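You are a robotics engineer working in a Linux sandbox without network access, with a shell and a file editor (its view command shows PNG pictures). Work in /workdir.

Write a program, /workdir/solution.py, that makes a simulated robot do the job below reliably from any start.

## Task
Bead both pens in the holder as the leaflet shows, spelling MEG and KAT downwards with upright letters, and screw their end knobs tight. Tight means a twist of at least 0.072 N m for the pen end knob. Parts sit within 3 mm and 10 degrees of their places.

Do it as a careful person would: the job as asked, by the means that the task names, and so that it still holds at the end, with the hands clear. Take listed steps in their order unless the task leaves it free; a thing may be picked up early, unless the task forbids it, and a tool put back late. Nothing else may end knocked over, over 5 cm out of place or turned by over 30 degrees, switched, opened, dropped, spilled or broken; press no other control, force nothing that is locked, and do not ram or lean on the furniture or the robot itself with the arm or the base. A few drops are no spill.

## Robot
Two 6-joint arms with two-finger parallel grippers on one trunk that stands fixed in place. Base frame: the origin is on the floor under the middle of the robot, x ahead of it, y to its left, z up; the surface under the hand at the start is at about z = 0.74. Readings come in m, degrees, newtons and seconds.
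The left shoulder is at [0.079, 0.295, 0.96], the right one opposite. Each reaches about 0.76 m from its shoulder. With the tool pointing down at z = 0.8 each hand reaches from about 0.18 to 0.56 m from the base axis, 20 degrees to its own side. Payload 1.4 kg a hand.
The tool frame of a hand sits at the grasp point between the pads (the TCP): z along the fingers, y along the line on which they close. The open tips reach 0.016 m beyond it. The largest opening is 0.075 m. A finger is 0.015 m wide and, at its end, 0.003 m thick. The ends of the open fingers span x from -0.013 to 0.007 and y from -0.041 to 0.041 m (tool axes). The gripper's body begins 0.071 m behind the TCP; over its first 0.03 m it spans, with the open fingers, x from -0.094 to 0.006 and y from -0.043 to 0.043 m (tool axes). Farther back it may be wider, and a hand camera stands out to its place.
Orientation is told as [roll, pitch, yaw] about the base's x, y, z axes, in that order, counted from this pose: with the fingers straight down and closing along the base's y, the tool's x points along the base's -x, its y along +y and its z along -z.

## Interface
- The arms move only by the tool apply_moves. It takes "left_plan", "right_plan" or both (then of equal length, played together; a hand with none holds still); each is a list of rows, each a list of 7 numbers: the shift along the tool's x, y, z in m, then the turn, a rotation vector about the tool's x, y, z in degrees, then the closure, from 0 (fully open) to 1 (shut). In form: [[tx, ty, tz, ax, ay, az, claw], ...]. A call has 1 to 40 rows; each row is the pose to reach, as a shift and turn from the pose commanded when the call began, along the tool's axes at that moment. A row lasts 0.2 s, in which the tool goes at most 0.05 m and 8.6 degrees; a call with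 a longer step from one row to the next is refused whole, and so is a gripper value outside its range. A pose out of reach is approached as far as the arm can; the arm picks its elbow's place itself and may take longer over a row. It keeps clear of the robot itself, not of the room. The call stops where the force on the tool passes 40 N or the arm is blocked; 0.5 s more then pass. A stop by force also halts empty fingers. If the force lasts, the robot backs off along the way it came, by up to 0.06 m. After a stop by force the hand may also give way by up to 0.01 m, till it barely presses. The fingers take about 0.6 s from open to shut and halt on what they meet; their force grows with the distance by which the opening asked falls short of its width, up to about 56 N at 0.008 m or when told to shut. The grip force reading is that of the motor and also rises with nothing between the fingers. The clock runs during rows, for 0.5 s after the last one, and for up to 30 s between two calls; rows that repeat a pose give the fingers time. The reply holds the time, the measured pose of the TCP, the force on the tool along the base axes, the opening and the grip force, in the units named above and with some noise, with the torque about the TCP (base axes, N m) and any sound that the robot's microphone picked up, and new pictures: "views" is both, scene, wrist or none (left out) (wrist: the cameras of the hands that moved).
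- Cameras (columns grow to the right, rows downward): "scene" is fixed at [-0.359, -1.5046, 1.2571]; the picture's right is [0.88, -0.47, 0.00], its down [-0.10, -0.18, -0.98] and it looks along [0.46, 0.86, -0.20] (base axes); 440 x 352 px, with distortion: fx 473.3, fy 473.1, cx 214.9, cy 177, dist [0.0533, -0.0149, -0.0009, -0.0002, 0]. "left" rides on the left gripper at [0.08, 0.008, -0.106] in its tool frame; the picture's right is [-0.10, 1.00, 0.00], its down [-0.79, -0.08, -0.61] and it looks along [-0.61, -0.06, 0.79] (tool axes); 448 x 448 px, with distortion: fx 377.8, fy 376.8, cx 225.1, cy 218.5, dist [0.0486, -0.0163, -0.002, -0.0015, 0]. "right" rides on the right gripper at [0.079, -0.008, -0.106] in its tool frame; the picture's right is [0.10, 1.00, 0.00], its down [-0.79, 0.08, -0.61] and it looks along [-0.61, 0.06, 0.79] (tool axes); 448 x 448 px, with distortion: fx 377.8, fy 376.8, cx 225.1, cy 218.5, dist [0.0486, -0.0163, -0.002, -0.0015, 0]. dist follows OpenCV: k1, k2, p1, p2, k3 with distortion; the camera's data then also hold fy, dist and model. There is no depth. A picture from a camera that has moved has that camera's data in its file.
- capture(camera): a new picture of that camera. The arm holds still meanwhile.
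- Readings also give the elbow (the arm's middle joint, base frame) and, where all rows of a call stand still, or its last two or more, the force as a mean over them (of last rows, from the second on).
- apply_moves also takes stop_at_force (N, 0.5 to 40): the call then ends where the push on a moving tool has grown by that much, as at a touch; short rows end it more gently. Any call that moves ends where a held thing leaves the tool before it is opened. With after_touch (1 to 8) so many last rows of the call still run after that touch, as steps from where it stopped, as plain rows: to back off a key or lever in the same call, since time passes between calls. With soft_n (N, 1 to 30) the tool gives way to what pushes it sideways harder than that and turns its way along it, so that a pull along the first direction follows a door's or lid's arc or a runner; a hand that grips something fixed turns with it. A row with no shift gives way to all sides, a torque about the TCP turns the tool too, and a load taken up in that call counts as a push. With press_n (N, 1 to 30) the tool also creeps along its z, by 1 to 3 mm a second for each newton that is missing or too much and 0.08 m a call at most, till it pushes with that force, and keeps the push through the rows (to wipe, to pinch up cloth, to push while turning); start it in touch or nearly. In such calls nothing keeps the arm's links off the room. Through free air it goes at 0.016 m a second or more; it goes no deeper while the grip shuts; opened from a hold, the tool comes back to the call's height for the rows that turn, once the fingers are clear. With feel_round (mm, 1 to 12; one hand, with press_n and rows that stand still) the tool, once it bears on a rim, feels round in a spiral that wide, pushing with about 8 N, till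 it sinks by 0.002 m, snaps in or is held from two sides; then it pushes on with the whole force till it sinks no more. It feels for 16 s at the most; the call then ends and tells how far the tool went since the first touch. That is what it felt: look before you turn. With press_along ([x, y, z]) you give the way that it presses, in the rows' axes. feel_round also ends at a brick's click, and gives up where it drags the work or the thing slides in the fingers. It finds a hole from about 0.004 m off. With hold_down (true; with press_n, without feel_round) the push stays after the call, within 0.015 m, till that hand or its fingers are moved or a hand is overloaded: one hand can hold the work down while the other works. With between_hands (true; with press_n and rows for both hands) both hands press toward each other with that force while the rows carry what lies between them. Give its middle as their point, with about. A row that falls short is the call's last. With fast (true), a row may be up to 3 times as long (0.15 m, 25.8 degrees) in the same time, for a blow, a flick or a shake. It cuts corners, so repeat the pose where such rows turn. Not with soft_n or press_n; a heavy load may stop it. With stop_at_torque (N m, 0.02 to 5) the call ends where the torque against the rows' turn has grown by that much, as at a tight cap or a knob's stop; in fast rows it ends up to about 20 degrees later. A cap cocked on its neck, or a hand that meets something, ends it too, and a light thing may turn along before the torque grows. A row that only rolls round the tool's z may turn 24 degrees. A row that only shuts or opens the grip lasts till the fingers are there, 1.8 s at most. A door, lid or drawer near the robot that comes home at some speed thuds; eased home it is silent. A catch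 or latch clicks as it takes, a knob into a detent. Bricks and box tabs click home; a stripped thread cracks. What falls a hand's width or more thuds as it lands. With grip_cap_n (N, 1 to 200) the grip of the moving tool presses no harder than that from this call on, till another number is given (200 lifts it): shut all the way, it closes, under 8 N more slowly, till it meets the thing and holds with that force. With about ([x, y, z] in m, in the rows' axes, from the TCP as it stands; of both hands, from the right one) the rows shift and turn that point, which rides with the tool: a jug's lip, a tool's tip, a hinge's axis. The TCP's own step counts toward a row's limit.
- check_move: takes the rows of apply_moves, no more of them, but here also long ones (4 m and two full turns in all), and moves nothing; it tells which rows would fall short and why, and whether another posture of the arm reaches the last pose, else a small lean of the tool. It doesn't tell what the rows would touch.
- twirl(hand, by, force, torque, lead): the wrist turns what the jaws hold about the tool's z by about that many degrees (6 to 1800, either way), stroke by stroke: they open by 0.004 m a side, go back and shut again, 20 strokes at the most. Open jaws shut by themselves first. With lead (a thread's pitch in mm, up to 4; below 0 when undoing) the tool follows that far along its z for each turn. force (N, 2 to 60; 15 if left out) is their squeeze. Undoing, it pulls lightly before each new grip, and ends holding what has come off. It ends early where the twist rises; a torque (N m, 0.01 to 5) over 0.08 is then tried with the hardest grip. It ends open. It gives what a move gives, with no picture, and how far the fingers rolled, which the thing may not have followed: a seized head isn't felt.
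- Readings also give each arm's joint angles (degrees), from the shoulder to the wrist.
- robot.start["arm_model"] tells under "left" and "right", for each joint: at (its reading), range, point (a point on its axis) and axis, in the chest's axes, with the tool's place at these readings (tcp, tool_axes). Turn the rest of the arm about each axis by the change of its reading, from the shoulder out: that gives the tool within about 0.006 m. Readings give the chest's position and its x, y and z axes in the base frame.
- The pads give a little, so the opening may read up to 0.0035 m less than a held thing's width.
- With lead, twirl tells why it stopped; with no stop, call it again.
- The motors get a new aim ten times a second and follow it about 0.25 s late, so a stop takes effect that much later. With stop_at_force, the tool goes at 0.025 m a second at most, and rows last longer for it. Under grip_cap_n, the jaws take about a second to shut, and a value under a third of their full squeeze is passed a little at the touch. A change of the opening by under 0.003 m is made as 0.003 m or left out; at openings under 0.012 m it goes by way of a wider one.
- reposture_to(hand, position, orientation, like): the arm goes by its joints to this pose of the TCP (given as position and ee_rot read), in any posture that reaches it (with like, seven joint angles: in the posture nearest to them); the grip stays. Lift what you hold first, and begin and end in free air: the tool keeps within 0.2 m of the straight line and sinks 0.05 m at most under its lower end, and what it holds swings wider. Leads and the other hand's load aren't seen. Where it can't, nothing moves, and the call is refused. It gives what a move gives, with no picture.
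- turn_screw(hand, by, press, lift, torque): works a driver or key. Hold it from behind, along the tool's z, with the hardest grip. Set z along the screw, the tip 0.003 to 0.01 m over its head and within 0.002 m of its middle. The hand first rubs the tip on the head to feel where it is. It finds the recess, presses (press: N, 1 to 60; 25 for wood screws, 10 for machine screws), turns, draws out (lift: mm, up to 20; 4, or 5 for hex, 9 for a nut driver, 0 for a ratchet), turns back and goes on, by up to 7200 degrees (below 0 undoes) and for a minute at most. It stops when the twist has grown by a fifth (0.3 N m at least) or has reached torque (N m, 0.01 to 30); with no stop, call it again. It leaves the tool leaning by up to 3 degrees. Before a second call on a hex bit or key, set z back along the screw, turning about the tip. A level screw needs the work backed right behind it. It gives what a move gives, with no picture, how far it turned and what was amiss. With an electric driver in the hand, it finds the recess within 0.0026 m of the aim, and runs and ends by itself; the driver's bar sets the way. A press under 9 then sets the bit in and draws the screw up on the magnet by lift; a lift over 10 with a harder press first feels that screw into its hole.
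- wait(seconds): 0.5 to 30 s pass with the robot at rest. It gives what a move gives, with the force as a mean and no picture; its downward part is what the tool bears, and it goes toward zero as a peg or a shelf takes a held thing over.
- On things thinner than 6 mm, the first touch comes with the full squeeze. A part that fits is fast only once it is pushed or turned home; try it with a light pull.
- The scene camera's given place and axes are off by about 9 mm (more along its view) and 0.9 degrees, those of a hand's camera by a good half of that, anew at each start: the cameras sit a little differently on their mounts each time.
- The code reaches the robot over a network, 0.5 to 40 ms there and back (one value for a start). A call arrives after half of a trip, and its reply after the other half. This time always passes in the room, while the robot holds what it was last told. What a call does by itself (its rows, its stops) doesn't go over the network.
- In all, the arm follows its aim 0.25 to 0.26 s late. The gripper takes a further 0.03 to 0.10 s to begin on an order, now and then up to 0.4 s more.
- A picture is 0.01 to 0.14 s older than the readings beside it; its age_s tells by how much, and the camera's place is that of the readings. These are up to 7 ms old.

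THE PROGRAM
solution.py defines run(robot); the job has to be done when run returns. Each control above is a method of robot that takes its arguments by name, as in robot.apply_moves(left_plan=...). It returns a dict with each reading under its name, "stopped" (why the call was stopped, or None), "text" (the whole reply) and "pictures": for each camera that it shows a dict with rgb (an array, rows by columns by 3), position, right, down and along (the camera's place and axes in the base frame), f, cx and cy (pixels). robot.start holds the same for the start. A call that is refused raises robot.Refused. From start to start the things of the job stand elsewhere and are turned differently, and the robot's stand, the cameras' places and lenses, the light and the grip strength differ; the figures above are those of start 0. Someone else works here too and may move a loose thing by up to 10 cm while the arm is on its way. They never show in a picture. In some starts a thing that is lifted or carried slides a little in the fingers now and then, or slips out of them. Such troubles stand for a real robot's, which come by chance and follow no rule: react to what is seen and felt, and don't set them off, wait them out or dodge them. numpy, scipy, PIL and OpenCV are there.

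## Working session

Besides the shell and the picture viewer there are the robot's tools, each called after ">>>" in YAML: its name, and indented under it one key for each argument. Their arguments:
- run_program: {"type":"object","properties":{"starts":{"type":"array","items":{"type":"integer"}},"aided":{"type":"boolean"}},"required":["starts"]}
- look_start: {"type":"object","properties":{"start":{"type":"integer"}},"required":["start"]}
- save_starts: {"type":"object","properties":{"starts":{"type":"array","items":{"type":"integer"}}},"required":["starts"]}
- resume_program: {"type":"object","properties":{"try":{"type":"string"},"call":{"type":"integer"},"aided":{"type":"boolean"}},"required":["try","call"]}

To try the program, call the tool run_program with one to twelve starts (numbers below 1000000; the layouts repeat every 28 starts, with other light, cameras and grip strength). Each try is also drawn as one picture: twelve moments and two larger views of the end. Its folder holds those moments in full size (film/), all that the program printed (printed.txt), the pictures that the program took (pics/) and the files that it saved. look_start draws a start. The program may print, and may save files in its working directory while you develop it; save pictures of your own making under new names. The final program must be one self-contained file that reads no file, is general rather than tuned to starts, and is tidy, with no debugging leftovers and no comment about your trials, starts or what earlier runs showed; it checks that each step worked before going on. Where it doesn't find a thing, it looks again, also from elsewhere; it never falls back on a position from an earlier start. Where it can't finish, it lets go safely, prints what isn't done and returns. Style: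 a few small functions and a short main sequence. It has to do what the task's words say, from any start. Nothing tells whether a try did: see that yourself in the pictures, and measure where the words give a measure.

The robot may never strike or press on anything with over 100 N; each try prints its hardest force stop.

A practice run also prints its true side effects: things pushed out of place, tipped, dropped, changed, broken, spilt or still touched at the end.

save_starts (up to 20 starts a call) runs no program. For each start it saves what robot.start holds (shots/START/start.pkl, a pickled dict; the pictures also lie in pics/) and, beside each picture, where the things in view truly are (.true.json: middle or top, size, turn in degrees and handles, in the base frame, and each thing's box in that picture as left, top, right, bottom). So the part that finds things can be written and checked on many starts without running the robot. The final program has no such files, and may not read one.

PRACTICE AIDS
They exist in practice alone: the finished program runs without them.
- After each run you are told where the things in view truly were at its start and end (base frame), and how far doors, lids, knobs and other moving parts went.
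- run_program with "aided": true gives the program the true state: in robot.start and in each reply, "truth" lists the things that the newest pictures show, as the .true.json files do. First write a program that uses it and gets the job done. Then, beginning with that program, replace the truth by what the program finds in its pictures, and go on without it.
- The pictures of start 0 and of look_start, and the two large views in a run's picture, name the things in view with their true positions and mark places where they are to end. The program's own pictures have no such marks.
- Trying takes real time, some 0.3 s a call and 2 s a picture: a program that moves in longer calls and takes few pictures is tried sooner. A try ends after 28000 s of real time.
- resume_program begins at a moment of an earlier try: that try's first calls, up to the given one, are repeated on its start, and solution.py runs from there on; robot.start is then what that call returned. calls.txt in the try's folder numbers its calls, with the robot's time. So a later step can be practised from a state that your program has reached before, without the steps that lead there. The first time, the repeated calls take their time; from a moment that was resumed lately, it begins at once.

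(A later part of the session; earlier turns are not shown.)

```bash
cd /workdir; for s in 85 122 103; do echo == $s; grep -n "twist\|eased\|centred\|RESULT\|TROUBLE\|a knob tight" runs/029_start$s/notes.txt | sed "s/array(//; s/  */ /g" | cut -c1-220; done
```

```text
== 85
66:[64] grasp left teal 0.2 h/t/r/twist/lean [-2. 45. 0. 2. 45.]
67:[64] grasp right teal 0.2 h/t/r/twist/lean [58. 45. 0. 1. 47.]
71:[70] grasp right teal 0.2 h/t/r/twist/lean [58. 45. 0. 1. 47.]
85:[92] grasp left pink 0.2 h/t/r/twist/lean [-2. 45. 0. 0. 45.]
86:[92] grasp right pink 0.7 h/t/r/twist/lean [58. 55. 0. 0. 55.]
90:[98] grasp left pink 0.2 h/t/r/twist/lean [-2. 45. 0. 0. 45.]
104:[118] grasp left white 1.2 h/t/r/twist/lean [-12. 35. 0. 0. 35.]
105:[118] grasp right white 0.6 h/t/r/twist/lean [28. 45. 0. 0. 45.]
109:[124] grasp right white 0.6 h/t/r/twist/lean [27. 45. 0. 0. 45.]
165:[179] grasp left black 2.5 h/t/r/twist/lean [-60. 45. 0. 0. 45.]
166:[179] grasp right black 0.6 h/t/r/twist/lean [30. 40. 0. 0. 40.]
170:[185] grasp right black 0.6 h/t/r/twist/lean [31. 40. 0. 0. 40.]
208:[219] grasp left green inf h/t/r/twist/lean [ -3. -40. 0. 0. -40.]
209:[219] grasp right green 2.9 h/t/r/twist/lean [67. 45. 0. 20. 45.]
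214:[225] grasp right green 2.8 h/t/r/twist/lean [66. 45. 0. 20. 45.]
253:[262] grasp left blue 0.2 h/t/r/twist/lean [-81. 35. 0. 0. 35.]
254:[262] grasp right blue 0.2 h/t/r/twist/lean [ 9. 35. 0. 0. 35.]
259:[268] grasp right blue 0.2 h/t/r/twist/lean [ 9. 35. 0. 0. 35.]
303:[324] grasp left yellow 3.8 h/t/r/twist/lean [-5. 50. 0. 10. 50.]
304:[324] grasp right yellow 2.5 h/t/r/twist/lean [55. 45. 0. 20. 45.]
309:[330] grasp right yellow 2.5 h/t/r/twist/lean [55. 45. 0. 20. 45.]
353:[381] grasp left purple 0.6 h/t/r/twist/lean [-39. 30. 0. 0. 30.]
354:[381] grasp right purple 12.3 h/t/r/twist/lean [61. 45. 15. 23. 46.]
359:[387] grasp left purple 0.6 h/t/r/twist/lean [-40. 30. 0. 0. 30.]
397:[427] grasp left red 4.2 h/t/r/twist/lean [-99. 45. 0. 20. 45.]
398:[427] grasp right red inf h/t/r/twist/lean [ 11. -40. 0. 0. -40.]
404:[433] grasp left knob 0.1 h/t/r/twist/lean [-29. 40. 0. 0. 40.]
405:[433] grasp right knob 0.2 h/t/r/twist/lean [31. 45. 0. 0. 45.]
410:[439] grasp left black 0.3 h/t/r/twist/lean [-2. 30. 0. 0. 30.]
411:[439] grasp right black inf h/t/r/twist/lean [ 18. -40. 0. 0. -40.]
415:[445] grasp left white 30.0 h/t/r/twist/lean [-24. 60. 60. 0. 41.]
416:[445] grasp right white 0.8 h/t/r/twist/lean [ 6. 45. 0. 0. 45.]
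420:[452] grasp left knob inf h/t/r/twist/lean [-166. -40. 0. 90. -30.]
421:[452] grasp right knob 7.1 h/t/r/twist/lean [-76. 40. 0. 0. -50.]
425:[458] grasp left knob inf h/t/r/twist/lean [-91. -40. 0. 90. -50.]
426:[458] grasp right knob 12.1 h/t/r/twist/lean [-21. 35. -15. 32. -51.]
431:[464] grasp left knob inf h/t/r/twist/lean [-29. -40. 0. 90. -50.]
432:[464] grasp right knob 17.3 h/t/r/twist/lean [ 21. 55. 45. 8. -51.]
437:[470] grasp left knob inf h/t/r/twist/lean [172. -40. 0. 90. 0.]
438:[470] grasp right knob 9.0 h/t/r/twist/lean [-78. 45. -15. 9. -48.]
480:[539] grasp left red 1.4 h/t/r/twist/lean [-74. 30. 0. 0. 30.]
481:[539] grasp right red 5.6 h/t/r/twist/lean [86. 45. 0. 20. 45.]
487:[545] grasp left red 1.7 h/t/r/twist/lean [-73. 30. 0. 0. 30.]
520:[584] grasp left orange 0.3 h/t/r/twist/lean [-76. 35. 0. 0. 35.]
521:[584] grasp right orange 0.1 h/t/r/twist/lean [14. 35. 0. 0. 35.]
526:[590] grasp right orange 0.1 h/t/r/twist/lean [13. 35. 0. 0. 35.]
558:[618] grasp left white 25.8 h/t/r/twist/lean [-57. 60. -60. 0. 41.]
559:[618] grasp right white 0.8 h/t/r/twist/lean [ 3. 45. 0. 0. 45.]
563:[624] grasp right white 0.8 h/t/r/twist/lean [ 7. 45. 0. 0. 45.]
625:[683] grasp left black 0.3 h/t/r/twist/lean [-4. 30. 0. 0. 30.]
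626:[683] grasp right black inf h/t/r/twist/lean [ -4. -40. 0. 0. -40.]
630:[689] grasp left black 0.3 h/t/r/twist/lean [-2. 30. 0. 0. 30.]
672:[731] STEP a knob tight onto the pink pen
674:[732] grasp left knob 0.2 h/t/r/twist/lean [-36. 40. 0. 0. 40.]
675:[732] grasp right knob 0.2 h/t/r/twist/lean [34. 45. 0. 0. 45.]
680:[738] grasp left knob 0.2 h/t/r/twist/lean [-28. 40. 0. 0. 40.]
710:[781] twist 0 0.021 [('pi', 0.746, -90.0), ('wh', 0.824, 29.0), ('gr', 0.838, -83.0), ('ye', 0.852, 97.0), ('re', 0.866, -173.0), ('wh', 0.88, -78.0), ('pe', 0.898, 41.0)]
711:[783] eased [('pi', 0.746, -90.0), ('wh', 0.824, 29.0), ('gr', 0.838, -83.0), ('ye', 0.852, 97.0), ('re', 0.866, -173.0), ('wh', 0.88, -78.0), ('pe', 0.898, 41.0)]
739:[930] twist 200 0.15 [('pi', 0.746, -99.0), ('wh', 0.824, 16.0), ('gr', 0.838, -100.0), ('ye', 0.852, 80.0), ('re', 0.866, 170.0), ('wh', 0.88, -101.0), ('pe', 0.894, -9.0)]
740:[932] eased [('pi', 0.746, -90.0), ('wh', 0.824, 26.0), ('gr', 0.838, -90.0), ('ye', 0.852, 90.0), ('re', 0.866, 179.0), ('wh', 0.88, -92.0), ('pe', 0.894, 1.0)]
742:[946] twist 200 0.168 [('pi', 0.746, -101.0), ('wh', 0.824, 15.0), ('gr', 0.838, -102.0), ('ye', 0.852, 78.0), ('re', 0.866, 167.0), ('wh', 0.88, -105.0), ('pe', 0.894, -22.0)]
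743:[948] eased [('pi', 0.746, -92.0), ('wh', 0.824, 24.0), ('gr', 0.838, -93.0), ('ye', 0.852, 87.0), ('re', 0.866, 176.0), ('wh', 0.88, -95.0), ('pe', 0.894, -13.0)]
745:[962] twist 200 0.189 [('pi', 0.746, -102.0), ('wh', 0.824, 14.0), ('gr', 0.838, -104.0), ('ye', 0.852, 76.0), ('re', 0.866, 165.0), ('wh', 0.88, -107.0), ('pe', 0.894, -31.0)]
746:[964] eased [('pi', 0.746, -92.0), ('wh', 0.824, 24.0), ('gr', 0.838, -94.0), ('ye', 0.852, 86.0), ('re', 0.866, 175.0), ('wh', 0.88, -98.0), ('pe', 0.894, -21.0)]
747:[966] centred [('pi', 0.746, -86.0), ('wh', 0.824, 30.0), ('gr', 0.838, -88.0), ('ye', 0.852, 92.0), ('re', 0.866, -179.0), ('wh', 0.88, -91.0), ('pe', 0.894, -15.0)]
748:[968] STEP a knob tight onto the teal pen
750:[969] grasp left knob 18.5 h/t/r/twist/lean [-79. 45. -45. 21. 113.]
751:[969] grasp right knob 6.3 h/t/r/twist/lean [ 41. 40. 0. 0. -50.]
755:[975] grasp right knob 7.0 h/t/r/twist/lean [-74. 40. 0. 0. -50.]
762:[989] grasp left knob 1.1 h/t/r/twist/lean [-131. 25. 0. 9. 41.]
763:[989] grasp right knob 1.4 h/t/r/twist/lean [69. 45. 0. 14. 33.]
767:[995] grasp left knob 0.1 h/t/r/twist/lean [-73. 40. 0. 0. 40.]
803:[1052] twist 0 0.029 [('te', 0.746, -149.0), ('bl', 0.824, -49.0), ('bl', 0.838, 98.0), ('pu', 0.852, 8.0), ('or', 0.866, -82.0), ('bl', 0.88, -114.0), ('pe', 0.898, 108.0)]
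804:[1054] eased [('te', 0.746, -149.0), ('bl', 0.824, -49.0), ('bl', 0.838, 98.0), ('pu', 0.852, 8.0), ('or', 0.866, -82.0), ('bl', 0.88, -114.0), ('pe', 0.898, 108.0)]
832:[1204] twist 200 0.106 [('te', 0.746, -158.0), ('bl', 0.824, -67.0), ('bl', 0.838, 71.0), ('pu', 0.852, -19.0), ('or', 0.866, -112.0), ('bl', 0.88, 146.0), ('pe', 0.894, 56.0)]
833:[1206] eased [('te', 0.746, -148.0), ('bl', 0.824, -57.0), ('bl', 0.838, 82.0), ('pu', 0.852, -9.0), ('or', 0.866, -102.0), ('bl', 0.88, 156.0), ('pe', 0.894, 67.0)]
835:[1221] twist 200 0.084 [('te', 0.747, -158.0), ('bl', 0.824, -67.0), ('bl', 0.838, 71.0), ('pu', 0.852, -20.0), ('or', 0.866, -112.0), ('bl', 0.88, 145.0), ('pe', 0.894, 55.0)]
836:[1223] eased [('te', 0.748, -147.0), ('bl', 0.825, -57.0), ('bl', 0.839, 82.0), ('pu', 0.853, -9.0), ('or', 0.867, -102.0), ('bl', 0.881, 156.0), ('pe', 0.895, 66.0)]
838:[1238] twist 200 0.069 [('te', 0.748, -156.0), ('bl', 0.826, -67.0), ('bl', 0.84, 71.0), ('pu', 0.854, -21.0), ('or', 0.868, -114.0), ('bl', 0.882, 144.0), ('pe', 0.896, 44.0)]
839:[1240] eased [('te', 0.75, -145.0), ('bl', 0.828, -56.0), ('bl', 0.842, 82.0), ('pu', 0.855, -10.0), ('or', 0.869, -103.0), ('bl', 0.883, 155.0), ('pe', 0.897, 55.0)]
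844:[1270] twist 200 0.216 [('te', 0.746, -164.0), ('bl', 0.824, -77.0), ('bl', 0.838, 60.0), ('pu', 0.852, -32.0), ('or', 0.866, -126.0), ('bl', 0.88, 131.0), ('pe', 0.894, -17.0)]
845:[1272] eased [('te', 0.746, -155.0), ('bl', 0.824, -68.0), ('bl', 0.838, 69.0), ('pu', 0.852, -23.0), ('or', 0.866, -117.0), ('bl', 0.88, 140.0), ('pe', 0.894, -7.0)]
847:[1287] twist 200 0.186 [('te', 0.747, -164.0), ('bl', 0.825, -77.0), ('bl', 0.839, 59.0), ('pu', 0.853, -33.0), ('or', 0.867, -127.0), ('bl', 0.881, 130.0), ('pe', 0.895, -20.0)]
848:[1289] eased [('te', 0.747, -154.0), ('bl', 0.825, -68.0), ('bl', 0.839, 69.0), ('pu', 0.853, -24.0), ('or', 0.867, -118.0), ('bl', 0.881, 139.0), ('pe', 0.895, -11.0)]
850:[1303] twist 200 0.222 [('te', 0.746, -164.0), ('bl', 0.824, -78.0), ('bl', 0.838, 58.0), ('pu', 0.852, -34.0), ('or', 0.866, -129.0), ('bl', 0.88, 128.0), ('pe', 0.894, -24.0)]
851:[1305] eased [('te', 0.746, -155.0), ('bl', 0.824, -68.0), ('bl', 0.838, 67.0), ('pu', 0.852, -25.0), ('or', 0.866, -119.0), ('bl', 0.88, 137.0), ('pe', 0.894, -15.0)]
852:[1307] centred [('te', 0.747, -149.0), ('bl', 0.825, -62.0), ('bl', 0.839, 73.0), ('pu', 0.853, -19.0), ('or', 0.867, -113.0), ('bl', 0.881, 143.0), ('pe', 0.895, -9.0)]
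856:[1312] RESULT teal [('teal', 0.746, -149.0, 0), ('black', 0.824, -62.0, 0), ('blue', 0.838, 73.0, 0), ('purple', 0.852, -19.0, 0), ('orange', 0.866, -113.0, 0), ('black', 0.88, 143.0, 0), ('pen', 0.894, -9.0, 0)]
858:[1314] RESULT pink [('pink', 0.746, -86.0, 0), ('white', 0.824, 30.0, 0), ('green', 0.838, -88.0, 0), ('yellow', 0.852, 92.0, 0), ('red', 0.866, -179.0, 0), ('white', 0.88, -91.0, 0), ('pen', 0.894, -15.0, 0)]
== 122
58:[64] grasp left teal 0.3 h/t/r/twist/lean [10. 45. 0. 2. 46.]
59:[64] grasp right teal 0.1 h/t/r/twist/lean [70. 45. 0. 1. 47.]
63:[70] grasp right teal 0.1 h/t/r/twist/lean [70. 45. 0. 0. 47.]
78:[93] grasp left pink 0.2 h/t/r/twist/lean [10. 45. 0. 0. 45.]
79:[93] grasp right pink 6.1 h/t/r/twist/lean [70. 60. 0. 0. 60.]
83:[99] grasp left pink 0.2 h/t/r/twist/lean [10. 45. 0. 0. 45.]
98:[120] grasp left white 0.1 h/t/r/twist/lean [-23. 35. 0. 0. 35.]
99:[120] grasp right white 6.0 h/t/r/twist/lean [37. 40. 0. 0. 40.]
103:[126] grasp left white 0.1 h/t/r/twist/lean [-26. 35. 0. 0. 35.]
142:[161] grasp left black 0.1 h/t/r/twist/lean [-6. 35. 0. 0. 35.]
143:[161] grasp right black inf h/t/r/twist/lean [ 4. -40. 0. 0. -40.]
147:[167] grasp left black 0.1 h/t/r/twist/lean [-3. 35. 0. 0. 35.]
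179:[196] grasp left green 0.2 h/t/r/twist/lean [-82. 35. 0. 0. 35.]
180:[196] grasp right green 6.0 h/t/r/twist/lean [38. 0. 60. 0. -0.]
185:[202] grasp left green 0.2 h/t/r/twist/lean [-82. 35. 0. 0. 35.]
217:[236] grasp left blue 0.6 h/t/r/twist/lean [-97. 35. 0. 0. 35.]
218:[236] grasp right blue 6.3 h/t/r/twist/lean [83. 40. 0. 0. 40.]
223:[242] grasp left blue 0.6 h/t/r/twist/lean [-98. 35. 0. 0. 35.]
307:[336] grasp left yellow 1.6 h/t/r/twist/lean [-84. 45. 0. 10. 45.]
308:[336] grasp right yellow 6.0 h/t/r/twist/lean [26. 0. 60. 0. -0.]
313:[342] grasp left yellow 1.8 h/t/r/twist/lean [-84. 45. 0. 10. 45.]
345:[376] grasp left purple 0.3 h/t/r/twist/lean [-59. 30. 0. 0. 30.]
346:[376] grasp right purple 6.1 h/t/r/twist/lean [31. 40. 0. 0. 40.]
351:[382] grasp left purple 0.3 h/t/r/twist/lean [-59. 30. 0. 0. 30.]
384:[421] grasp left red 1.9 h/t/r/twist/lean [-40. 30. 0. 10. 30.]
385:[421] grasp right red inf h/t/r/twist/lean [ 60. -40. 0. 0. -40.]
390:[427] grasp left red 2.3 h/t/r/twist/lean [-51. 35. 0. 20. 35.]
435:[479] grasp left orange inf h/t/r/twist/lean [ 65. -40. 0. 0. -40.]
436:[479] grasp right orange 28.5 h/t/r/twist/lean [ 25. 60. 60. 41. -49.]
441:[485] grasp right orange 30.6 h/t/r/twist/lean [ 25. 65. 60. 38. -43.]
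445:[492] TROUBLE a move was refused (row 1 steps farther than a row can; nothing moved)
450:[501] grasp left orange inf h/t/r/twist/lean [-25. -40. 0. 0. -40.]
451:[501] grasp right orange 30.6 h/t/r/twist/lean [ 25. 65. 60. 38. -43.]
456:[507] grasp right orange 28.0 h/t/r/twist/lean [ -6. 60. -60. 41. 131.]
461:[524] grasp left orange inf h/t/r/twist/lean [-26. -40. 0. 0. -40.]
462:[524] grasp right orange 7.9 h/t/r/twist/lean [-6. 45. 0. 20. 45.]
467:[530] grasp right orange 8.5 h/t/r/twist/lean [-14. 45. -15. 14. 43.]
518:[590] grasp left white inf h/t/r/twist/lean [ 7. -40. 0. 0. -40.]
519:[590] grasp right white 12.7 h/t/r/twist/lean [27. 50. 30. 0. 46.]
523:[596] grasp right white 12.2 h/t/r/twist/lean [36. 50. 15. 0. 49.]
532:[622] grasp left white 0.3 h/t/r/twist/lean [-18. 15. 0. 0. 31.]
533:[622] grasp right white 6.0 h/t/r/twist/lean [ 42. 0. -45. 0. 17.]
538:[628] grasp left white 6.2 h/t/r/twist/lean [-22. 40. 0. 0. -50.]
547:[644] grasp left white 0.1 h/t/r/twist/lean [-66. 10. 0. 0. 33.]
548:[644] grasp right white 6.1 h/t/r/twist/lean [ 54. 5. 60. 0. -20.]
553:[650] grasp left white 7.5 h/t/r/twist/lean [ 40. 45. 0. 0. -50.]
561:[669] grasp left white 0.4 h/t/r/twist/lean [-41. 45. 0. 0. 27.]
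562:[669] grasp right white 6.1 h/t/r/twist/lean [69. 5. 60. 0. 20.]
566:[675] grasp left white 0.1 h/t/r/twist/lean [-37. 35. 0. 0. 35.]
653:[754] grasp left black 0.1 h/t/r/twist/lean [-40. 35. 0. 0. 35.]
654:[754] grasp right black 6.0 h/t/r/twist/lean [40. 35. 0. 0. 35.]
658:[760] grasp left black 0.1 h/t/r/twist/lean [-48. 35. 0. 0. 35.]
706:[823] STEP a knob tight onto the pink pen
708:[824] grasp left knob 7.1 h/t/r/twist/lean [ 0. 45. 0. 10. -45.]
709:[824] grasp right knob 6.7 h/t/r/twist/lean [ 20. 45. -15. 1. -46.]
713:[830] grasp right knob 6.4 h/t/r/twist/lean [16. 45. 0. 0. 45.]
721:[851] grasp left knob 14.6 h/t/r/twist/lean [ 14. 60. 45. 6. -35.]
722:[851] grasp right knob 7.6 h/t/r/twist/lean [ 44. 45. 0. 10. -45.]
727:[857] grasp right knob 6.5 h/t/r/twist/lean [61. 40. 0. 0. 40.]
734:[879] grasp left knob 0.1 h/t/r/twist/lean [-56. 40. 0. 1. 40.]
735:[879] grasp right knob 6.0 h/t/r/twist/lean [34. 20. 0. 0. 19.]
740:[885] grasp left knob 0.1 h/t/r/twist/lean [-57. 40. 0. 0. 40.]
809:[977] twist 0 0.04 [('pi', 0.746, -90.0), ('wh', 0.824, 122.0), ('gr', 0.838, 6.0), ('ye', 0.852, -84.0), ('re', 0.866, 96.0), ('wh', 0.88, -68.0), ('pe', 0.898, 116.0)]
810:[979] eased [('pi', 0.746, -90.0), ('wh', 0.824, 122.0), ('gr', 0.838, 6.0), ('ye', 0.852, -84.0), ('re', 0.866, 96.0), ('wh', 0.88, -68.0), ('pe', 0.898, 116.0)]
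838:[1125] twist 200 0.182 [('pi', 0.746, -102.0), ('wh', 0.824, 107.0), ('gr', 0.838, -11.0), ('ye', 0.852, -102.0), ('re', 0.866, 77.0), ('wh', 0.88, -88.0), ('pe', 0.894, 47.0)]
839:[1127] eased [('pi', 0.746, -92.0), ('wh', 0.824, 117.0), ('gr', 0.838, -1.0), ('ye', 0.852, -92.0), ('re', 0.866, 87.0), ('wh', 0.88, -79.0), ('pe', 0.894, 56.0)]
841:[1141] twist 200 0.191 [('pi', 0.746, -104.0), ('wh', 0.824, 106.0), ('gr', 0.838, -13.0), ('ye', 0.852, -104.0), ('re', 0.866, 75.0), ('wh', 0.88, -92.0), ('pe', 0.894, 34.0)]
842:[1143] eased [('pi', 0.746, -94.0), ('wh', 0.824, 115.0), ('gr', 0.838, -3.0), ('ye', 0.852, -94.0), ('re', 0.866, 84.0), ('wh', 0.88, -82.0), ('pe', 0.894, 44.0)]
844:[1157] twist 200 0.201 [('pi', 0.746, -104.0), ('wh', 0.824, 106.0), ('gr', 0.838, -13.0), ('ye', 0.852, -105.0), ('re', 0.866, 73.0), ('wh', 0.88, -93.0), ('pe', 0.894, 30.0)]
845:[1159] eased [('pi', 0.746, -94.0), ('wh', 0.824, 115.0), ('gr', 0.838, -4.0), ('ye', 0.852, -95.0), ('re', 0.866, 83.0), ('wh', 0.88, -84.0), ('pe', 0.894, 39.0)]
846:[1161] centred [('pi', 0.746, -88.0), ('wh', 0.824, 122.0), ('gr', 0.838, 3.0), ('ye', 0.852, -89.0), ('re', 0.866, 89.0), ('wh', 0.88, -77.0), ('pe', 0.894, 45.0)]
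847:[1163] STEP a knob tight onto the teal pen
850:[1164] grasp left knob 0.1 h/t/r/twist/lean [-62. 40. 0. 1. 40.]
851:[1164] grasp right knob 5.9 h/t/r/twist/lean [18. 50. 0. 0. 49.]
856:[1170] grasp left knob 0.1 h/t/r/twist/lean [-54. 40. 0. 0. 40.]
932:[1272] twist 0 0.036 [('te', 0.746, -150.0), ('bl', 0.824, 12.0), ('bl', 0.838, -83.0), ('pu', 0.852, -165.0), ('or', 0.866, 64.0), ('bl', 0.88, 33.0), ('pe', 0.898, 175.0)]
933:[1274] eased [('te', 0.746, -150.0), ('bl', 0.824, 12.0), ('bl', 0.838, -83.0), ('pu', 0.852, -165.0), ('or', 0.866, 64.0), ('bl', 0.88, 33.0), ('pe', 0.898, 175.0)]
961:[1427] twist 200 0.148 [('te', 0.746, -159.0), ('bl', 0.824, -2.0), ('bl', 0.838, -99.0), ('pu', 0.852, 179.0), ('or', 0.866, 48.0), ('bl', 0.88, 19.0), ('pe', 0.894, 127.0)]
962:[1429] eased [('te', 0.746, -149.0), ('bl', 0.824, 7.0), ('bl', 0.838, -89.0), ('pu', 0.852, -171.0), ('or', 0.866, 57.0), ('bl', 0.879, 29.0), ('pe', 0.893, 137.0)]
964:[1444] twist 200 0.151 [('te', 0.746, -161.0), ('bl', 0.824, -4.0), ('bl', 0.838, -101.0), ('pu', 0.852, 176.0), ('or', 0.866, 45.0), ('bl', 0.88, 15.0), ('pe', 0.894, 113.0)]
965:[1446] eased [('te', 0.746, -152.0), ('bl', 0.824, 5.0), ('bl', 0.838, -92.0), ('pu', 0.852, -175.0), ('or', 0.866, 53.0), ('bl', 0.88, 24.0), ('pe', 0.893, 121.0)]
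967:[1460] twist 200 0.181 [('te', 0.746, -161.0), ('bl', 0.824, -4.0), ('bl', 0.838, -101.0), ('pu', 0.852, 175.0), ('or', 0.866, 43.0), ('bl', 0.88, 14.0), ('pe', 0.894, 106.0)]
968:[1462] eased [('te', 0.746, -151.0), ('bl', 0.824, 5.0), ('bl', 0.838, -92.0), ('pu', 0.852, -175.0), ('or', 0.866, 53.0), ('bl', 0.88, 23.0), ('pe', 0.894, 115.0)]
969:[1464] centred [('te', 0.746, -145.0), ('bl', 0.824, 11.0), ('bl', 0.838, -86.0), ('pu', 0.852, -169.0), ('or', 0.866, 59.0), ('bl', 0.88, 29.0), ('pe', 0.893, 122.0)]
974:[1469] RESULT teal [('teal', 0.746, -146.0, 0), ('black', 0.824, 10.0, 0), ('blue', 0.838, -87.0, 0), ('purple', 0.852, -170.0, 0), ('orange', 0.866, 58.0, 0), ('black', 0.88, 28.0, 0), ('pen', 0.894, 121.0, 0)]
976:[1471] RESULT pink [('pink', 0.746, -88.0, 0), ('white', 0.824, 122.0, 0), ('green', 0.838, 3.0, 0), ('yellow', 0.852, -89.0, 0), ('red', 0.866, 89.0, 0), ('white', 0.88, -77.0, 180), ('pen', 0.894, 45.0, 0)]
== 103
46:[64] grasp left teal 0.2 h/t/r/twist/lean [-31. 50. 0. 2. 48.]
47:[64] grasp right teal 0.3 h/t/r/twist/lean [29. 45. 0. 2. 46.]
51:[70] grasp left teal 0.2 h/t/r/twist/lean [-31. 50. 0. 2. 48.]
65:[91] grasp left pink 0.2 h/t/r/twist/lean [-31. 45. 0. 0. 45.]
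66:[91] grasp right pink 0.7 h/t/r/twist/lean [29. 55. 0. 0. 55.]
70:[97] grasp left pink 0.2 h/t/r/twist/lean [-31. 45. 0. 0. 45.]
84:[122] grasp left white 0.1 h/t/r/twist/lean [-31. 35. 0. 0. 35.]
85:[122] grasp right white 0.1 h/t/r/twist/lean [49. 35. 0. 0. 35.]
89:[128] grasp right white 0.1 h/t/r/twist/lean [47. 35. 0. 0. 35.]
127:[171] grasp left black 22.3 h/t/r/twist/lean [ -5. 40. -60. 0. 23.]
128:[171] grasp right black 6.6 h/t/r/twist/lean [ 5. 15. -15. 0. 15.]
132:[177] grasp left black 0.2 h/t/r/twist/lean [-33. 35. 0. 0. 35.]
133:[177] grasp right black 11.8 h/t/r/twist/lean [77. 50. 30. 0. 46.]
137:[184] grasp left black 0.2 h/t/r/twist/lean [-29. 35. 0. 0. 35.]
170:[220] grasp left green 0.2 h/t/r/twist/lean [-37. 35. 0. 0. 35.]
171:[220] grasp right green 0.2 h/t/r/twist/lean [53. 35. 0. 0. 35.]
176:[226] grasp left green 0.2 h/t/r/twist/lean [-36. 35. 0. 0. 35.]
208:[255] grasp left blue inf h/t/r/twist/lean [ 32. -40. 0. 0. -40.]
209:[255] grasp right blue 0.3 h/t/r/twist/lean [32. 35. 0. 0. 35.]
214:[261] grasp right blue 0.2 h/t/r/twist/lean [33. 35. 0. 0. 35.]
252:[297] grasp left yellow inf h/t/r/twist/lean [-169. -40. 0. 0. -75.]
253:[297] grasp right yellow 9.8 h/t/r/twist/lean [ 81. 40. 0. 20. -50.]
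258:[303] grasp right yellow 10.1 h/t/r/twist/lean [ 82. 40. 0. 20. -50.]
265:[318] grasp left yellow 0.9 h/t/r/twist/lean [-131. 15. 0. 0. 35.]
266:[318] grasp right yellow 2.8 h/t/r/twist/lean [139. 35. 0. 20. 35.]
271:[324] grasp left yellow 0.7 h/t/r/twist/lean [-122. 35. 0. 0. 35.]
343:[399] grasp left purple 0.3 h/t/r/twist/lean [-80. 35. 0. 0. 35.]
344:[399] grasp right purple 0.2 h/t/r/twist/lean [10. 35. 0. 0. 35.]
349:[405] grasp right purple 0.2 h/t/r/twist/lean [11. 35. 0. 0. 35.]
381:[434] grasp left red 1.0 h/t/r/twist/lean [-33. 45. 0. 0. 45.]
382:[434] grasp right red 0.4 h/t/r/twist/lean [-33. 35. 0. 0. 35.]
387:[440] grasp right red 0.5 h/t/r/twist/lean [-33. 35. 0. 0. 35.]
447:[498] grasp left orange inf h/t/r/twist/lean [ 49. -40. 0. 0. -40.]
448:[498] grasp right orange 0.4 h/t/r/twist/lean [-41. 35. 0. 0. 35.]
453:[504] grasp right orange 0.4 h/t/r/twist/lean [-41. 35. 0. 0. 35.]
491:[537] grasp left white 6.8 h/t/r/twist/lean [ 10. 45. 0. 0. -50.]
492:[537] grasp right white 6.1 h/t/r/twist/lean [ 10. 45. 0. 0. -50.]
497:[543] grasp left white inf h/t/r/twist/lean [-132. -40. 0. 0. -40.]
498:[543] grasp right white 6.4 h/t/r/twist/lean [-42. 35. 0. 0. -50.]
503:[549] grasp left white inf h/t/r/twist/lean [ 10. -40. 0. 0. -40.]
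504:[549] grasp right white 0.1 h/t/r/twist/lean [-0. 35. 0. 0. 35.]
508:[555] grasp right white 0.1 h/t/r/twist/lean [-3. 35. 0. 0. 35.]
557:[608] grasp left teal 0.6 h/t/r/twist/lean [-48. 40. 0. 0. 40.]
558:[608] grasp right teal 0.1 h/t/r/twist/lean [12. 35. 0. 0. 35.]
562:[614] grasp left pink inf h/t/r/twist/lean [ 91. -40. 0. 0. -40.]
563:[614] grasp right pink 0.1 h/t/r/twist/lean [ 1. 35. 0. 0. 35.]
568:[620] grasp left knob inf h/t/r/twist/lean [173. -40. 0. 90. -80.]
569:[620] grasp right knob 13.2 h/t/r/twist/lean [-67. 40. 0. 30. -50.]
594:[689] grasp left black 34.5 h/t/r/twist/lean [154. -40. 60. 0. -23.]
595:[689] grasp right black 0.1 h/t/r/twist/lean [14. 35. 0. 0. 35.]
599:[695] grasp right black 0.1 h/t/r/twist/lean [15. 35. 0. 0. 35.]
635:[734] STEP a knob tight onto the pink pen
637:[735] grasp left knob 8.9 h/t/r/twist/lean [-83. 50. -30. 9. -48.]
638:[735] grasp right knob 7.3 h/t/r/twist/lean [ 57. -30. 0. 10. 60.]
643:[741] grasp right knob 0.1 h/t/r/twist/lean [ 4. 40. 0. 0. 40.]
679:[801] twist 0 0.032 [('pi', 0.746, -30.0), ('wh', 0.824, -133.0), ('gr', 0.838, 180.0), ('ye', 0.852, 96.0), ('re', 0.866, 96.0), ('wh', 0.879, -105.0), ('pe', 0.898, 87.0)]
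680:[803] eased [('pi', 0.746, -30.0), ('wh', 0.824, -133.0), ('gr', 0.838, 180.0), ('ye', 0.852, 96.0), ('re', 0.866, 96.0), ('wh', 0.879, -105.0), ('pe', 0.898, 87.0)]
708:[961] twist 200 0.164 [('pi', 0.746, -44.0), ('wh', 0.824, -152.0), ('gr', 0.838, 161.0), ('ye', 0.852, 73.0), ('re', 0.866, 72.0), ('wh', 0.88, -128.0), ('pe', 0.894, 25.0)]
709:[963] eased [('pi', 0.746, -34.0), ('wh', 0.824, -142.0), ('gr', 0.838, 170.0), ('ye', 0.852, 83.0), ('re', 0.866, 82.0), ('wh', 0.88, -119.0), ('pe', 0.894, 34.0)]
711:[977] twist 200 0.145 [('pi', 0.746, -46.0), ('wh', 0.824, -154.0), ('gr', 0.838, 158.0), ('ye', 0.852, 70.0), ('re', 0.866, 69.0), ('wh', 0.88, -132.0), ('pe', 0.894, 16.0)]
712:[979] eased [('pi', 0.746, -35.0), ('wh', 0.824, -143.0), ('gr', 0.838, 169.0), ('ye', 0.852, 81.0), ('re', 0.866, 79.0), ('wh', 0.88, -122.0), ('pe', 0.894, 27.0)]
714:[993] twist 200 0.131 [('pi', 0.746, -46.0), ('wh', 0.824, -154.0), ('gr', 0.838, 157.0), ('ye', 0.852, 69.0), ('re', 0.866, 67.0), ('wh', 0.88, -135.0), ('pe', 0.894, 11.0)]
715:[995] eased [('pi', 0.746, -36.0), ('wh', 0.824, -144.0), ('gr', 0.838, 167.0), ('ye', 0.852, 79.0), ('re', 0.866, 77.0), ('wh', 0.88, -124.0), ('pe', 0.894, 21.0)]
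720:[1024] twist 200 0.139 [('pi', 0.746, -47.0), ('wh', 0.824, -155.0), ('gr', 0.838, 155.0), ('ye', 0.852, 67.0), ('re', 0.866, 65.0), ('wh', 0.88, -138.0), ('pe', 0.894, 3.0)]
721:[1026] eased [('pi', 0.746, -36.0), ('wh', 0.824, -144.0), ('gr', 0.838, 166.0), ('ye', 0.852, 77.0), ('re', 0.866, 75.0), ('wh', 0.88, -127.0), ('pe', 0.894, 14.0)]
723:[1040] twist 200 0.17 [('pi', 0.746, -46.0), ('wh', 0.824, -154.0), ('gr', 0.838, 156.0), ('ye', 0.852, 67.0), ('re', 0.866, 65.0), ('wh', 0.88, -138.0), ('pe', 0.894, 1.0)]
724:[1042] eased [('pi', 0.746, -36.0), ('wh', 0.824, -144.0), ('gr', 0.838, 166.0), ('ye', 0.852, 77.0), ('re', 0.866, 75.0), ('wh', 0.88, -128.0), ('pe', 0.894, 11.0)]
726:[1056] twist 200 0.126 [('pi', 0.746, -46.0), ('wh', 0.824, -154.0), ('gr', 0.838, 156.0), ('ye', 0.852, 66.0), ('re', 0.866, 64.0), ('wh', 0.88, -139.0), ('pe', 0.894, -3.0)]
727:[1058] eased [('pi', 0.746, -36.0), ('wh', 0.824, -145.0), ('gr', 0.838, 165.0), ('ye', 0.852, 76.0), ('re', 0.866, 73.0), ('wh', 0.88, -130.0), ('pe', 0.894, 7.0)]
732:[1089] twist 200 0.121 [('pi', 0.746, -49.0), ('wh', 0.824, -157.0), ('gr', 0.838, 152.0), ('ye', 0.852, 63.0), ('re', 0.866, 60.0), ('wh', 0.88, -144.0), ('pe', 0.894, -11.0)]
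733:[1091] eased [('pi', 0.746, -38.0), ('wh', 0.824, -146.0), ('gr', 0.838, 163.0), ('ye', 0.852, 74.0), ('re', 0.866, 71.0), ('wh', 0.88, -133.0), ('pe', 0.894, 0.0)]
735:[1105] twist 200 0.17 [('pi', 0.746, -48.0), ('wh', 0.824, -156.0), ('gr', 0.838, 153.0), ('ye', 0.852, 63.0), ('re', 0.866, 59.0), ('wh', 0.88, -145.0), ('pe', 0.894, -14.0)]
736:[1107] eased [('pi', 0.746, -39.0), ('wh', 0.824, -147.0), ('gr', 0.838, 162.0), ('ye', 0.852, 72.0), ('re', 0.866, 69.0), ('wh', 0.88, -135.0), ('pe', 0.894, -4.0)]
738:[1121] twist 200 0.185 [('pi', 0.746, -48.0), ('wh', 0.824, -156.0), ('gr', 0.838, 152.0), ('ye', 0.852, 62.0), ('re', 0.866, 59.0), ('wh', 0.88, -146.0), ('pe', 0.894, -17.0)]
739:[1123] eased [('pi', 0.746, -39.0), ('wh', 0.824, -147.0), ('gr', 0.838, 162.0), ('ye', 0.852, 71.0), ('re', 0.866, 68.0), ('wh', 0.88, -137.0), ('pe', 0.894, -8.0)]
740:[1125] centred [('pi', 0.746, -33.0), ('wh', 0.824, -141.0), ('gr', 0.838, 168.0), ('ye', 0.852, 77.0), ('re', 0.866, 74.0), ('wh', 0.88, -131.0), ('pe', 0.894, -2.0)]
741:[1127] STEP a knob tight onto the teal pen
743:[1128] grasp left white 6.2 h/t/r/twist/lean [-78. 45. 0. 0. -50.]
744:[1128] grasp right white 7.0 h/t/r/twist/lean [102. 35. 0. 0. -50.]
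748:[1134] grasp left knob 0.1 h/t/r/twist/lean [-51. 40. 0. 0. 40.]
784:[1185] twist 0 0.029 [('te', 0.746, -30.0), ('bl', 0.824, 178.0), ('bl', 0.838, -84.0), ('pu', 0.852, 7.0), ('or', 0.866, -175.0), ('bl', 0.879, 161.0), ('pe', 0.898, 146.0)]
785:[1187] eased [('te', 0.746, -30.0), ('bl', 0.824, 178.0), ('bl', 0.838, -84.0), ('pu', 0.852, 7.0), ('or', 0.866, -175.0), ('bl', 0.879, 161.0), ('pe', 0.898, 146.0)]
813:[1337] twist 200 0.138 [('te', 0.746, -41.0), ('bl', 0.824, 163.0), ('bl', 0.838, -101.0), ('pu', 0.852, -11.0), ('or', 0.866, 168.0), ('bl', 0.88, 147.0), ('pe', 0.894, 94.0)]
814:[1339] eased [('te', 0.748, -31.0), ('bl', 0.826, 173.0), ('bl', 0.84, -91.0), ('pu', 0.854, -1.0), ('or', 0.868, 178.0), ('bl', 0.882, 157.0), ('pe', 0.896, 104.0)]
816:[1353] twist 200 0.128 [('te', 0.746, -43.0), ('bl', 0.824, 161.0), ('bl', 0.838, -104.0), ('pu', 0.852, -14.0), ('or', 0.866, 165.0), ('bl', 0.88, 143.0), ('pe', 0.894, 83.0)]
817:[1355] eased [('te', 0.746, -33.0), ('bl', 0.824, 171.0), ('bl', 0.838, -94.0), ('pu', 0.852, -4.0), ('or', 0.866, 174.0), ('bl', 0.88, 153.0), ('pe', 0.894, 93.0)]
819:[1369] twist 200 0.145 [('te', 0.746, -44.0), ('bl', 0.824, 160.0), ('bl', 0.838, -105.0), ('pu', 0.852, -16.0), ('or', 0.866, 163.0), ('bl', 0.88, 141.0), ('pe', 0.894, 78.0)]
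820:[1371] eased [('te', 0.748, -33.0), ('bl', 0.826, 170.0), ('bl', 0.84, -95.0), ('pu', 0.854, -5.0), ('or', 0.868, 173.0), ('bl', 0.881, 151.0), ('pe', 0.895, 88.0)]
821:[1373] centred [('te', 0.747, -27.0), ('bl', 0.825, 176.0), ('bl', 0.839, -89.0), ('pu', 0.853, 1.0), ('or', 0.867, 179.0), ('bl', 0.881, 157.0), ('pe', 0.895, 94.0)]
825:[1378] RESULT teal [('teal', 0.746, -28.0, 1), ('black', 0.824, 176.0, 1), ('blue', 0.838, -89.0, 1), ('purple', 0.852, 0.0, 1), ('orange', 0.866, 179.0, 1), ('black', 0.88, 157.0, 1), ('pen', 0.894, 94.0, 1)]
827:[1380] RESULT pink [('pink', 0.746, -33.0, 1), ('white', 0.824, -141.0, 1), ('green', 0.838, 168.0, 1), ('yellow', 0.852, 77.0, 1), ('red', 0.866, 74.0, 1), ('white', 0.88, -131.0, 1), ('pen', 0.894, -2.0, 1)]
```

```bash
cd /workdir; cat tools/dev.py
```

```text
# ================= development wrapper (not part of the final program)
import pickle as _pk, time as _tm, os as _os, traceback as _tb, builtins as _bi
np.set_printoptions(precision=4, suppress=True, linewidth=220)
class _Rec:
    def __init__(s, robot):
        s._r = robot; s.start = robot.start; s.Refused = robot.Refused; s.log = [('start', {}, robot.start)]; s.notes = []; s.file = open('log.tmp', 'wb')
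    def __getattr__(s, name):
        def call(*a, **k):
            r = getattr(s._r, name)(*a, **k)
            q = dict(r); q['pictures'] = {c: dict(p, rgb=cv2.imencode('.png', p['rgb'])[1].tobytes()) for c, p in r.get('pictures', {}).items()}
            _pk.dump((name, k, q), s.file); s.log.append((name, k, q)); s.log[-3:-2] = [e if e[0] == 'start' else None for e in s.log[-3:-2]]
            return r
        return call
_REC = None
def note(*a):
    _REC.notes.append(f'[{len(_REC.log)-1 + _BASE}] ' + ' '.join(str(x) for x in a)); open('notes.txt', 'a').write(_REC.notes[-1] + '\n')
import sys as _sys, types as _ty
def _register():
    m = _ty.ModuleType('sol'); m.__dict__.update(globals()); _sys.modules['sol'] = m
    for c in list(globals().values()):
        if isinstance(c, type) and c.__module__ == globals().get('__name__', 'builtins') and c.__name__ in ('Arm', 'Shot', 'Box', 'Piece', 'Bench', 'Pen', 'Grasp', 'Trouble'): c.__module__ = 'sol'
class _P(_pk.Pickler):
    def persistent_id(s, o): return 'robot' if isinstance(o, _Rec) else None
class _U(_pk.Unpickler):
    def persistent_load(s, i): return _REC
def checkpoint(obj, tag=''):
    _register(); n = len(_REC.log)-1 + _BASE - (tag == 'survey')
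    _P(open(f'ck_{n:04d}.pkl', 'wb')).dump(obj); note('checkpoint', tag)
def restore(run, n):
    global _BASE
    _register(); _BASE = n; _REC.log[0][1]['base'] = n
    return _U(open(f'/workdir/runs/{run}/ck_{n:04d}.pkl', 'rb')).load()
def true_offset(piece):
    key = piece.name + ' pen' if piece.shape is PEN else 'knob' if piece.name == 'knob' else piece.name + ' '
    place = piece.point(PEN_LENGTH / 2) if piece.shape is PEN else piece.place
    T = [t for n, k, r in _REC.log[-1:] for t in r.get('truth', []) if key in t['name'] and (piece.shape is PEN or not t['name'].endswith('pen'))]
    if not T: return None
    t = min(T, key=lambda t: np.linalg.norm(t['centre'] - place))
    return ((t['centre'] - place) / MM).round(), 'yaw', t['yaw'], round(yaw_of(piece.pose) / DEG), 'tilt', t['tilt'], round(np.arccos(np.clip(piece.pose[2, 2], -1, 1)) / DEG)
def _truths(): return [t for n, k, r in _REC.log[-2:] for t in r.get('truth', [])]
def true_way(held, pen):
    key = 'knob' if held.name == 'knob' else held.name + ' '
    P = [t for t in _truths() if t['name'] == pen.name + ' pen']; B = [t for t in _truths() if key in t['name'] and not t['name'].endswith('pen')]
    if not P or not B: return None
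    b = min(B, key=lambda t: np.linalg.norm(t['centre'] - held.place)); p = P[-1]
    socket = np.array(p['centre'])
    return (np.r_[socket[:2] - b['centre'][:2], p['foot_top_z'][1] - b['foot_top_z'][0]] / MM).round(), 'yaw', b['yaw'], 'tilt', b['tilt'], p['tilt']
def true_things(pen):
    T = {(t['name'], round(t['centre'][2], 2)): t for t in _truths() if np.hypot(*(t['centre'] - pen.place)[:2]) < .02}
    return [(t['name'].split()[0], t['foot_top_z'][0], t['yaw'], t['tilt']) for t in sorted(T.values(), key=lambda t: t['centre'][2])]
def final_report(bench):
    if 'truth' not in _REC.start: return
    park(bench)
    for pen in bench.pens.values():
        arm = bench.left
        travel(bench, arm, viewpoints(bench, arm, pen.point(.12), FAR, 45 * DEG, bench.heading)[0]); arm.look()
        note('RESULT', pen.name, true_things(pen))
def truth(name):
    return [t for n, k, r in _REC.log[-1:] for t in r.get('truth', []) if name in t['name']]
Shot.__getstate__ = lambda s: {k: v for k, v in s.__dict__.items() if k not in ('grey', 'slopes', 'clear')}
_BASE = 0
_run = run
def run(robot):
    global _REC
    _REC = _Rec(robot); t0 = _tm.time()
    try:
        globals().get('experiment', _run)(_REC)
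    except Exception:
        note(_tb.format_exc()); _bi.print(_tb.format_exc()[-500:])
    finally:
        _REC.file.close(); f = open('log.tmp', 'rb'); _REC.log[1:] = [_pk.load(f) for _ in _REC.log[1:]]; _os.remove('log.tmp')
        for n, k, r in _REC.log:
            for p in r.get('pictures', {}).values():
                if not isinstance(p['rgb'], bytes): p['rgb'] = cv2.imencode('.png', p['rgb'])[1].tobytes()
        _pk.dump(_REC.log, open('log.pkl', 'wb'))
        open('notes.txt', 'w').write('\n'.join(_REC.notes) + '\n')
        _bi.print('real', round(_tm.time() - t0), 's;', __import__('resource').getrusage(0).ru_maxrss // 1024, 'MB; pictures', sum(len(r.get('pictures', {})) for n, k, r in _REC.log))
def true_look(arm, place):
    if 'truth' not in _REC.start: return None
    arm.look()
    return [(t[0][:2], t[1], t[2]) for t in true_things(Piece('x', pose(place)))]
```

```bash
cd /workdir; sed -n '/^def square_cubes/,/^def screw_on/p' tmp/parts_ctx7/80_knob.py; grep -n "def cube_\|def turned\|def askew" -A14 tmp/parts_ctx7/80_knob.py | head -40; for r in runs/027_*; do echo $r; grep "centred\|square\|askew\|RESULT\|pinch" $r/notes.txt | sed "s/array(//; s/  */ /g; s/'//g" | cut -c1-200 | tail -9; done; ls runs/029_start85 | grep -v ck_
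```

```text
def square_cubes(bench, name):
    pen = bench.pens[name]
    for _ in range(2 * ATTEMPTS):
        let_go(bench)
        tools = [tool_at(pen.point(COLLAR + 1.5 * BEAD), aim(bench.heading + np.array([-20, 0, 20]) * DEG, np.full(3, TIP_TILT)))]
        arm = min(bench.arms, key=lambda arm: np.minimum(hindrance(bench, arm, tools[0], pen), 50).sum())
        place, angle = max(cubes_on(bench, arm, pen), key=lambda cube: abs(cube[1]))
        if abs(angle) < 6 * DEG:
            return
        turn_cube(bench, arm, pen, place, bench.heading + angle, bench.heading)
    raise Trouble(f"the letters on the {name} pen do not stand square")


runs/027_start67
runs/027_start79
runs/027_start81
runs/027_start82
[830] centred [(pi, 0.746, -82.0), (wh, 0.824, -154.0), (gr, 0.838, -88.0), (ye, 0.852, 1.0), (re, 0.866, -90.0), (wh, 0.88, 18.0), (pe, 0.894, 92.0)]
[1058] centred [(te, 0.746, -146.0), (bl, 0.824, -19.0), (bl, 0.838, 86.0), (pu, 0.852, 175.0), (or, 0.866, -96.0), (bl, 0.88, 105.0), (pe, 0.894, 9.0)]
[1060] STEP the letters on the pink pen square
[1067] STEP the letters on the teal pen square
[1077] RESULT teal [(teal, 0.746, -146.0, 0), (black, 0.824, -19.0, 0), (blue, 0.838, 86.0, 0), (purple, 0.852, 175.0, 0), (orange, 0.866, -96.0, 0), (black, 0.88, 105.0, 0), (pen, 0.894, 9.0, 0)]
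[1079] RESULT pink [(pink, 0.746, -87.0, 1), (white, 0.824, -159.0, 1), (green, 0.838, -93.0, 1), (yellow, 0.852, -4.0, 1), (red, 0.866, -95.0, 1), (white, 0.88, 13.0, 1), (pen, 0.894, 87.0, 1)]
runs/027_start84
runs/027_start88
runs/027_start93
runs/027_start94
[887] centred [(pi, 0.746, -82.0), (wh, 0.824, 131.0), (gr, 0.838, 2.0), (ye, 0.852, -89.0), (re, 0.866, 95.0), (wh, 0.88, -135.0), (pe, 0.894, 174.0)]
[1210] centred [(te, 0.746, -145.0), (bl, 0.824, 18.0), (bl, 0.838, -96.0), (pu, 0.852, 173.0), (or, 0.866, 172.0), (bl, 0.88, -12.0), (pe, 0.894, -9.0)]
[1212] STEP the letters on the pink pen square
[1235] STEP the letters on the teal pen square
 File "solution.py", line 1725, in square_cubes
 raise Trouble(f"the letters on the {name} pen do not stand square")
sol.Trouble: the letters on the teal pen do not stand square
calls.txt
film
film.png
log.pkl
notes.txt
pics
printed.txt
solution.py
```

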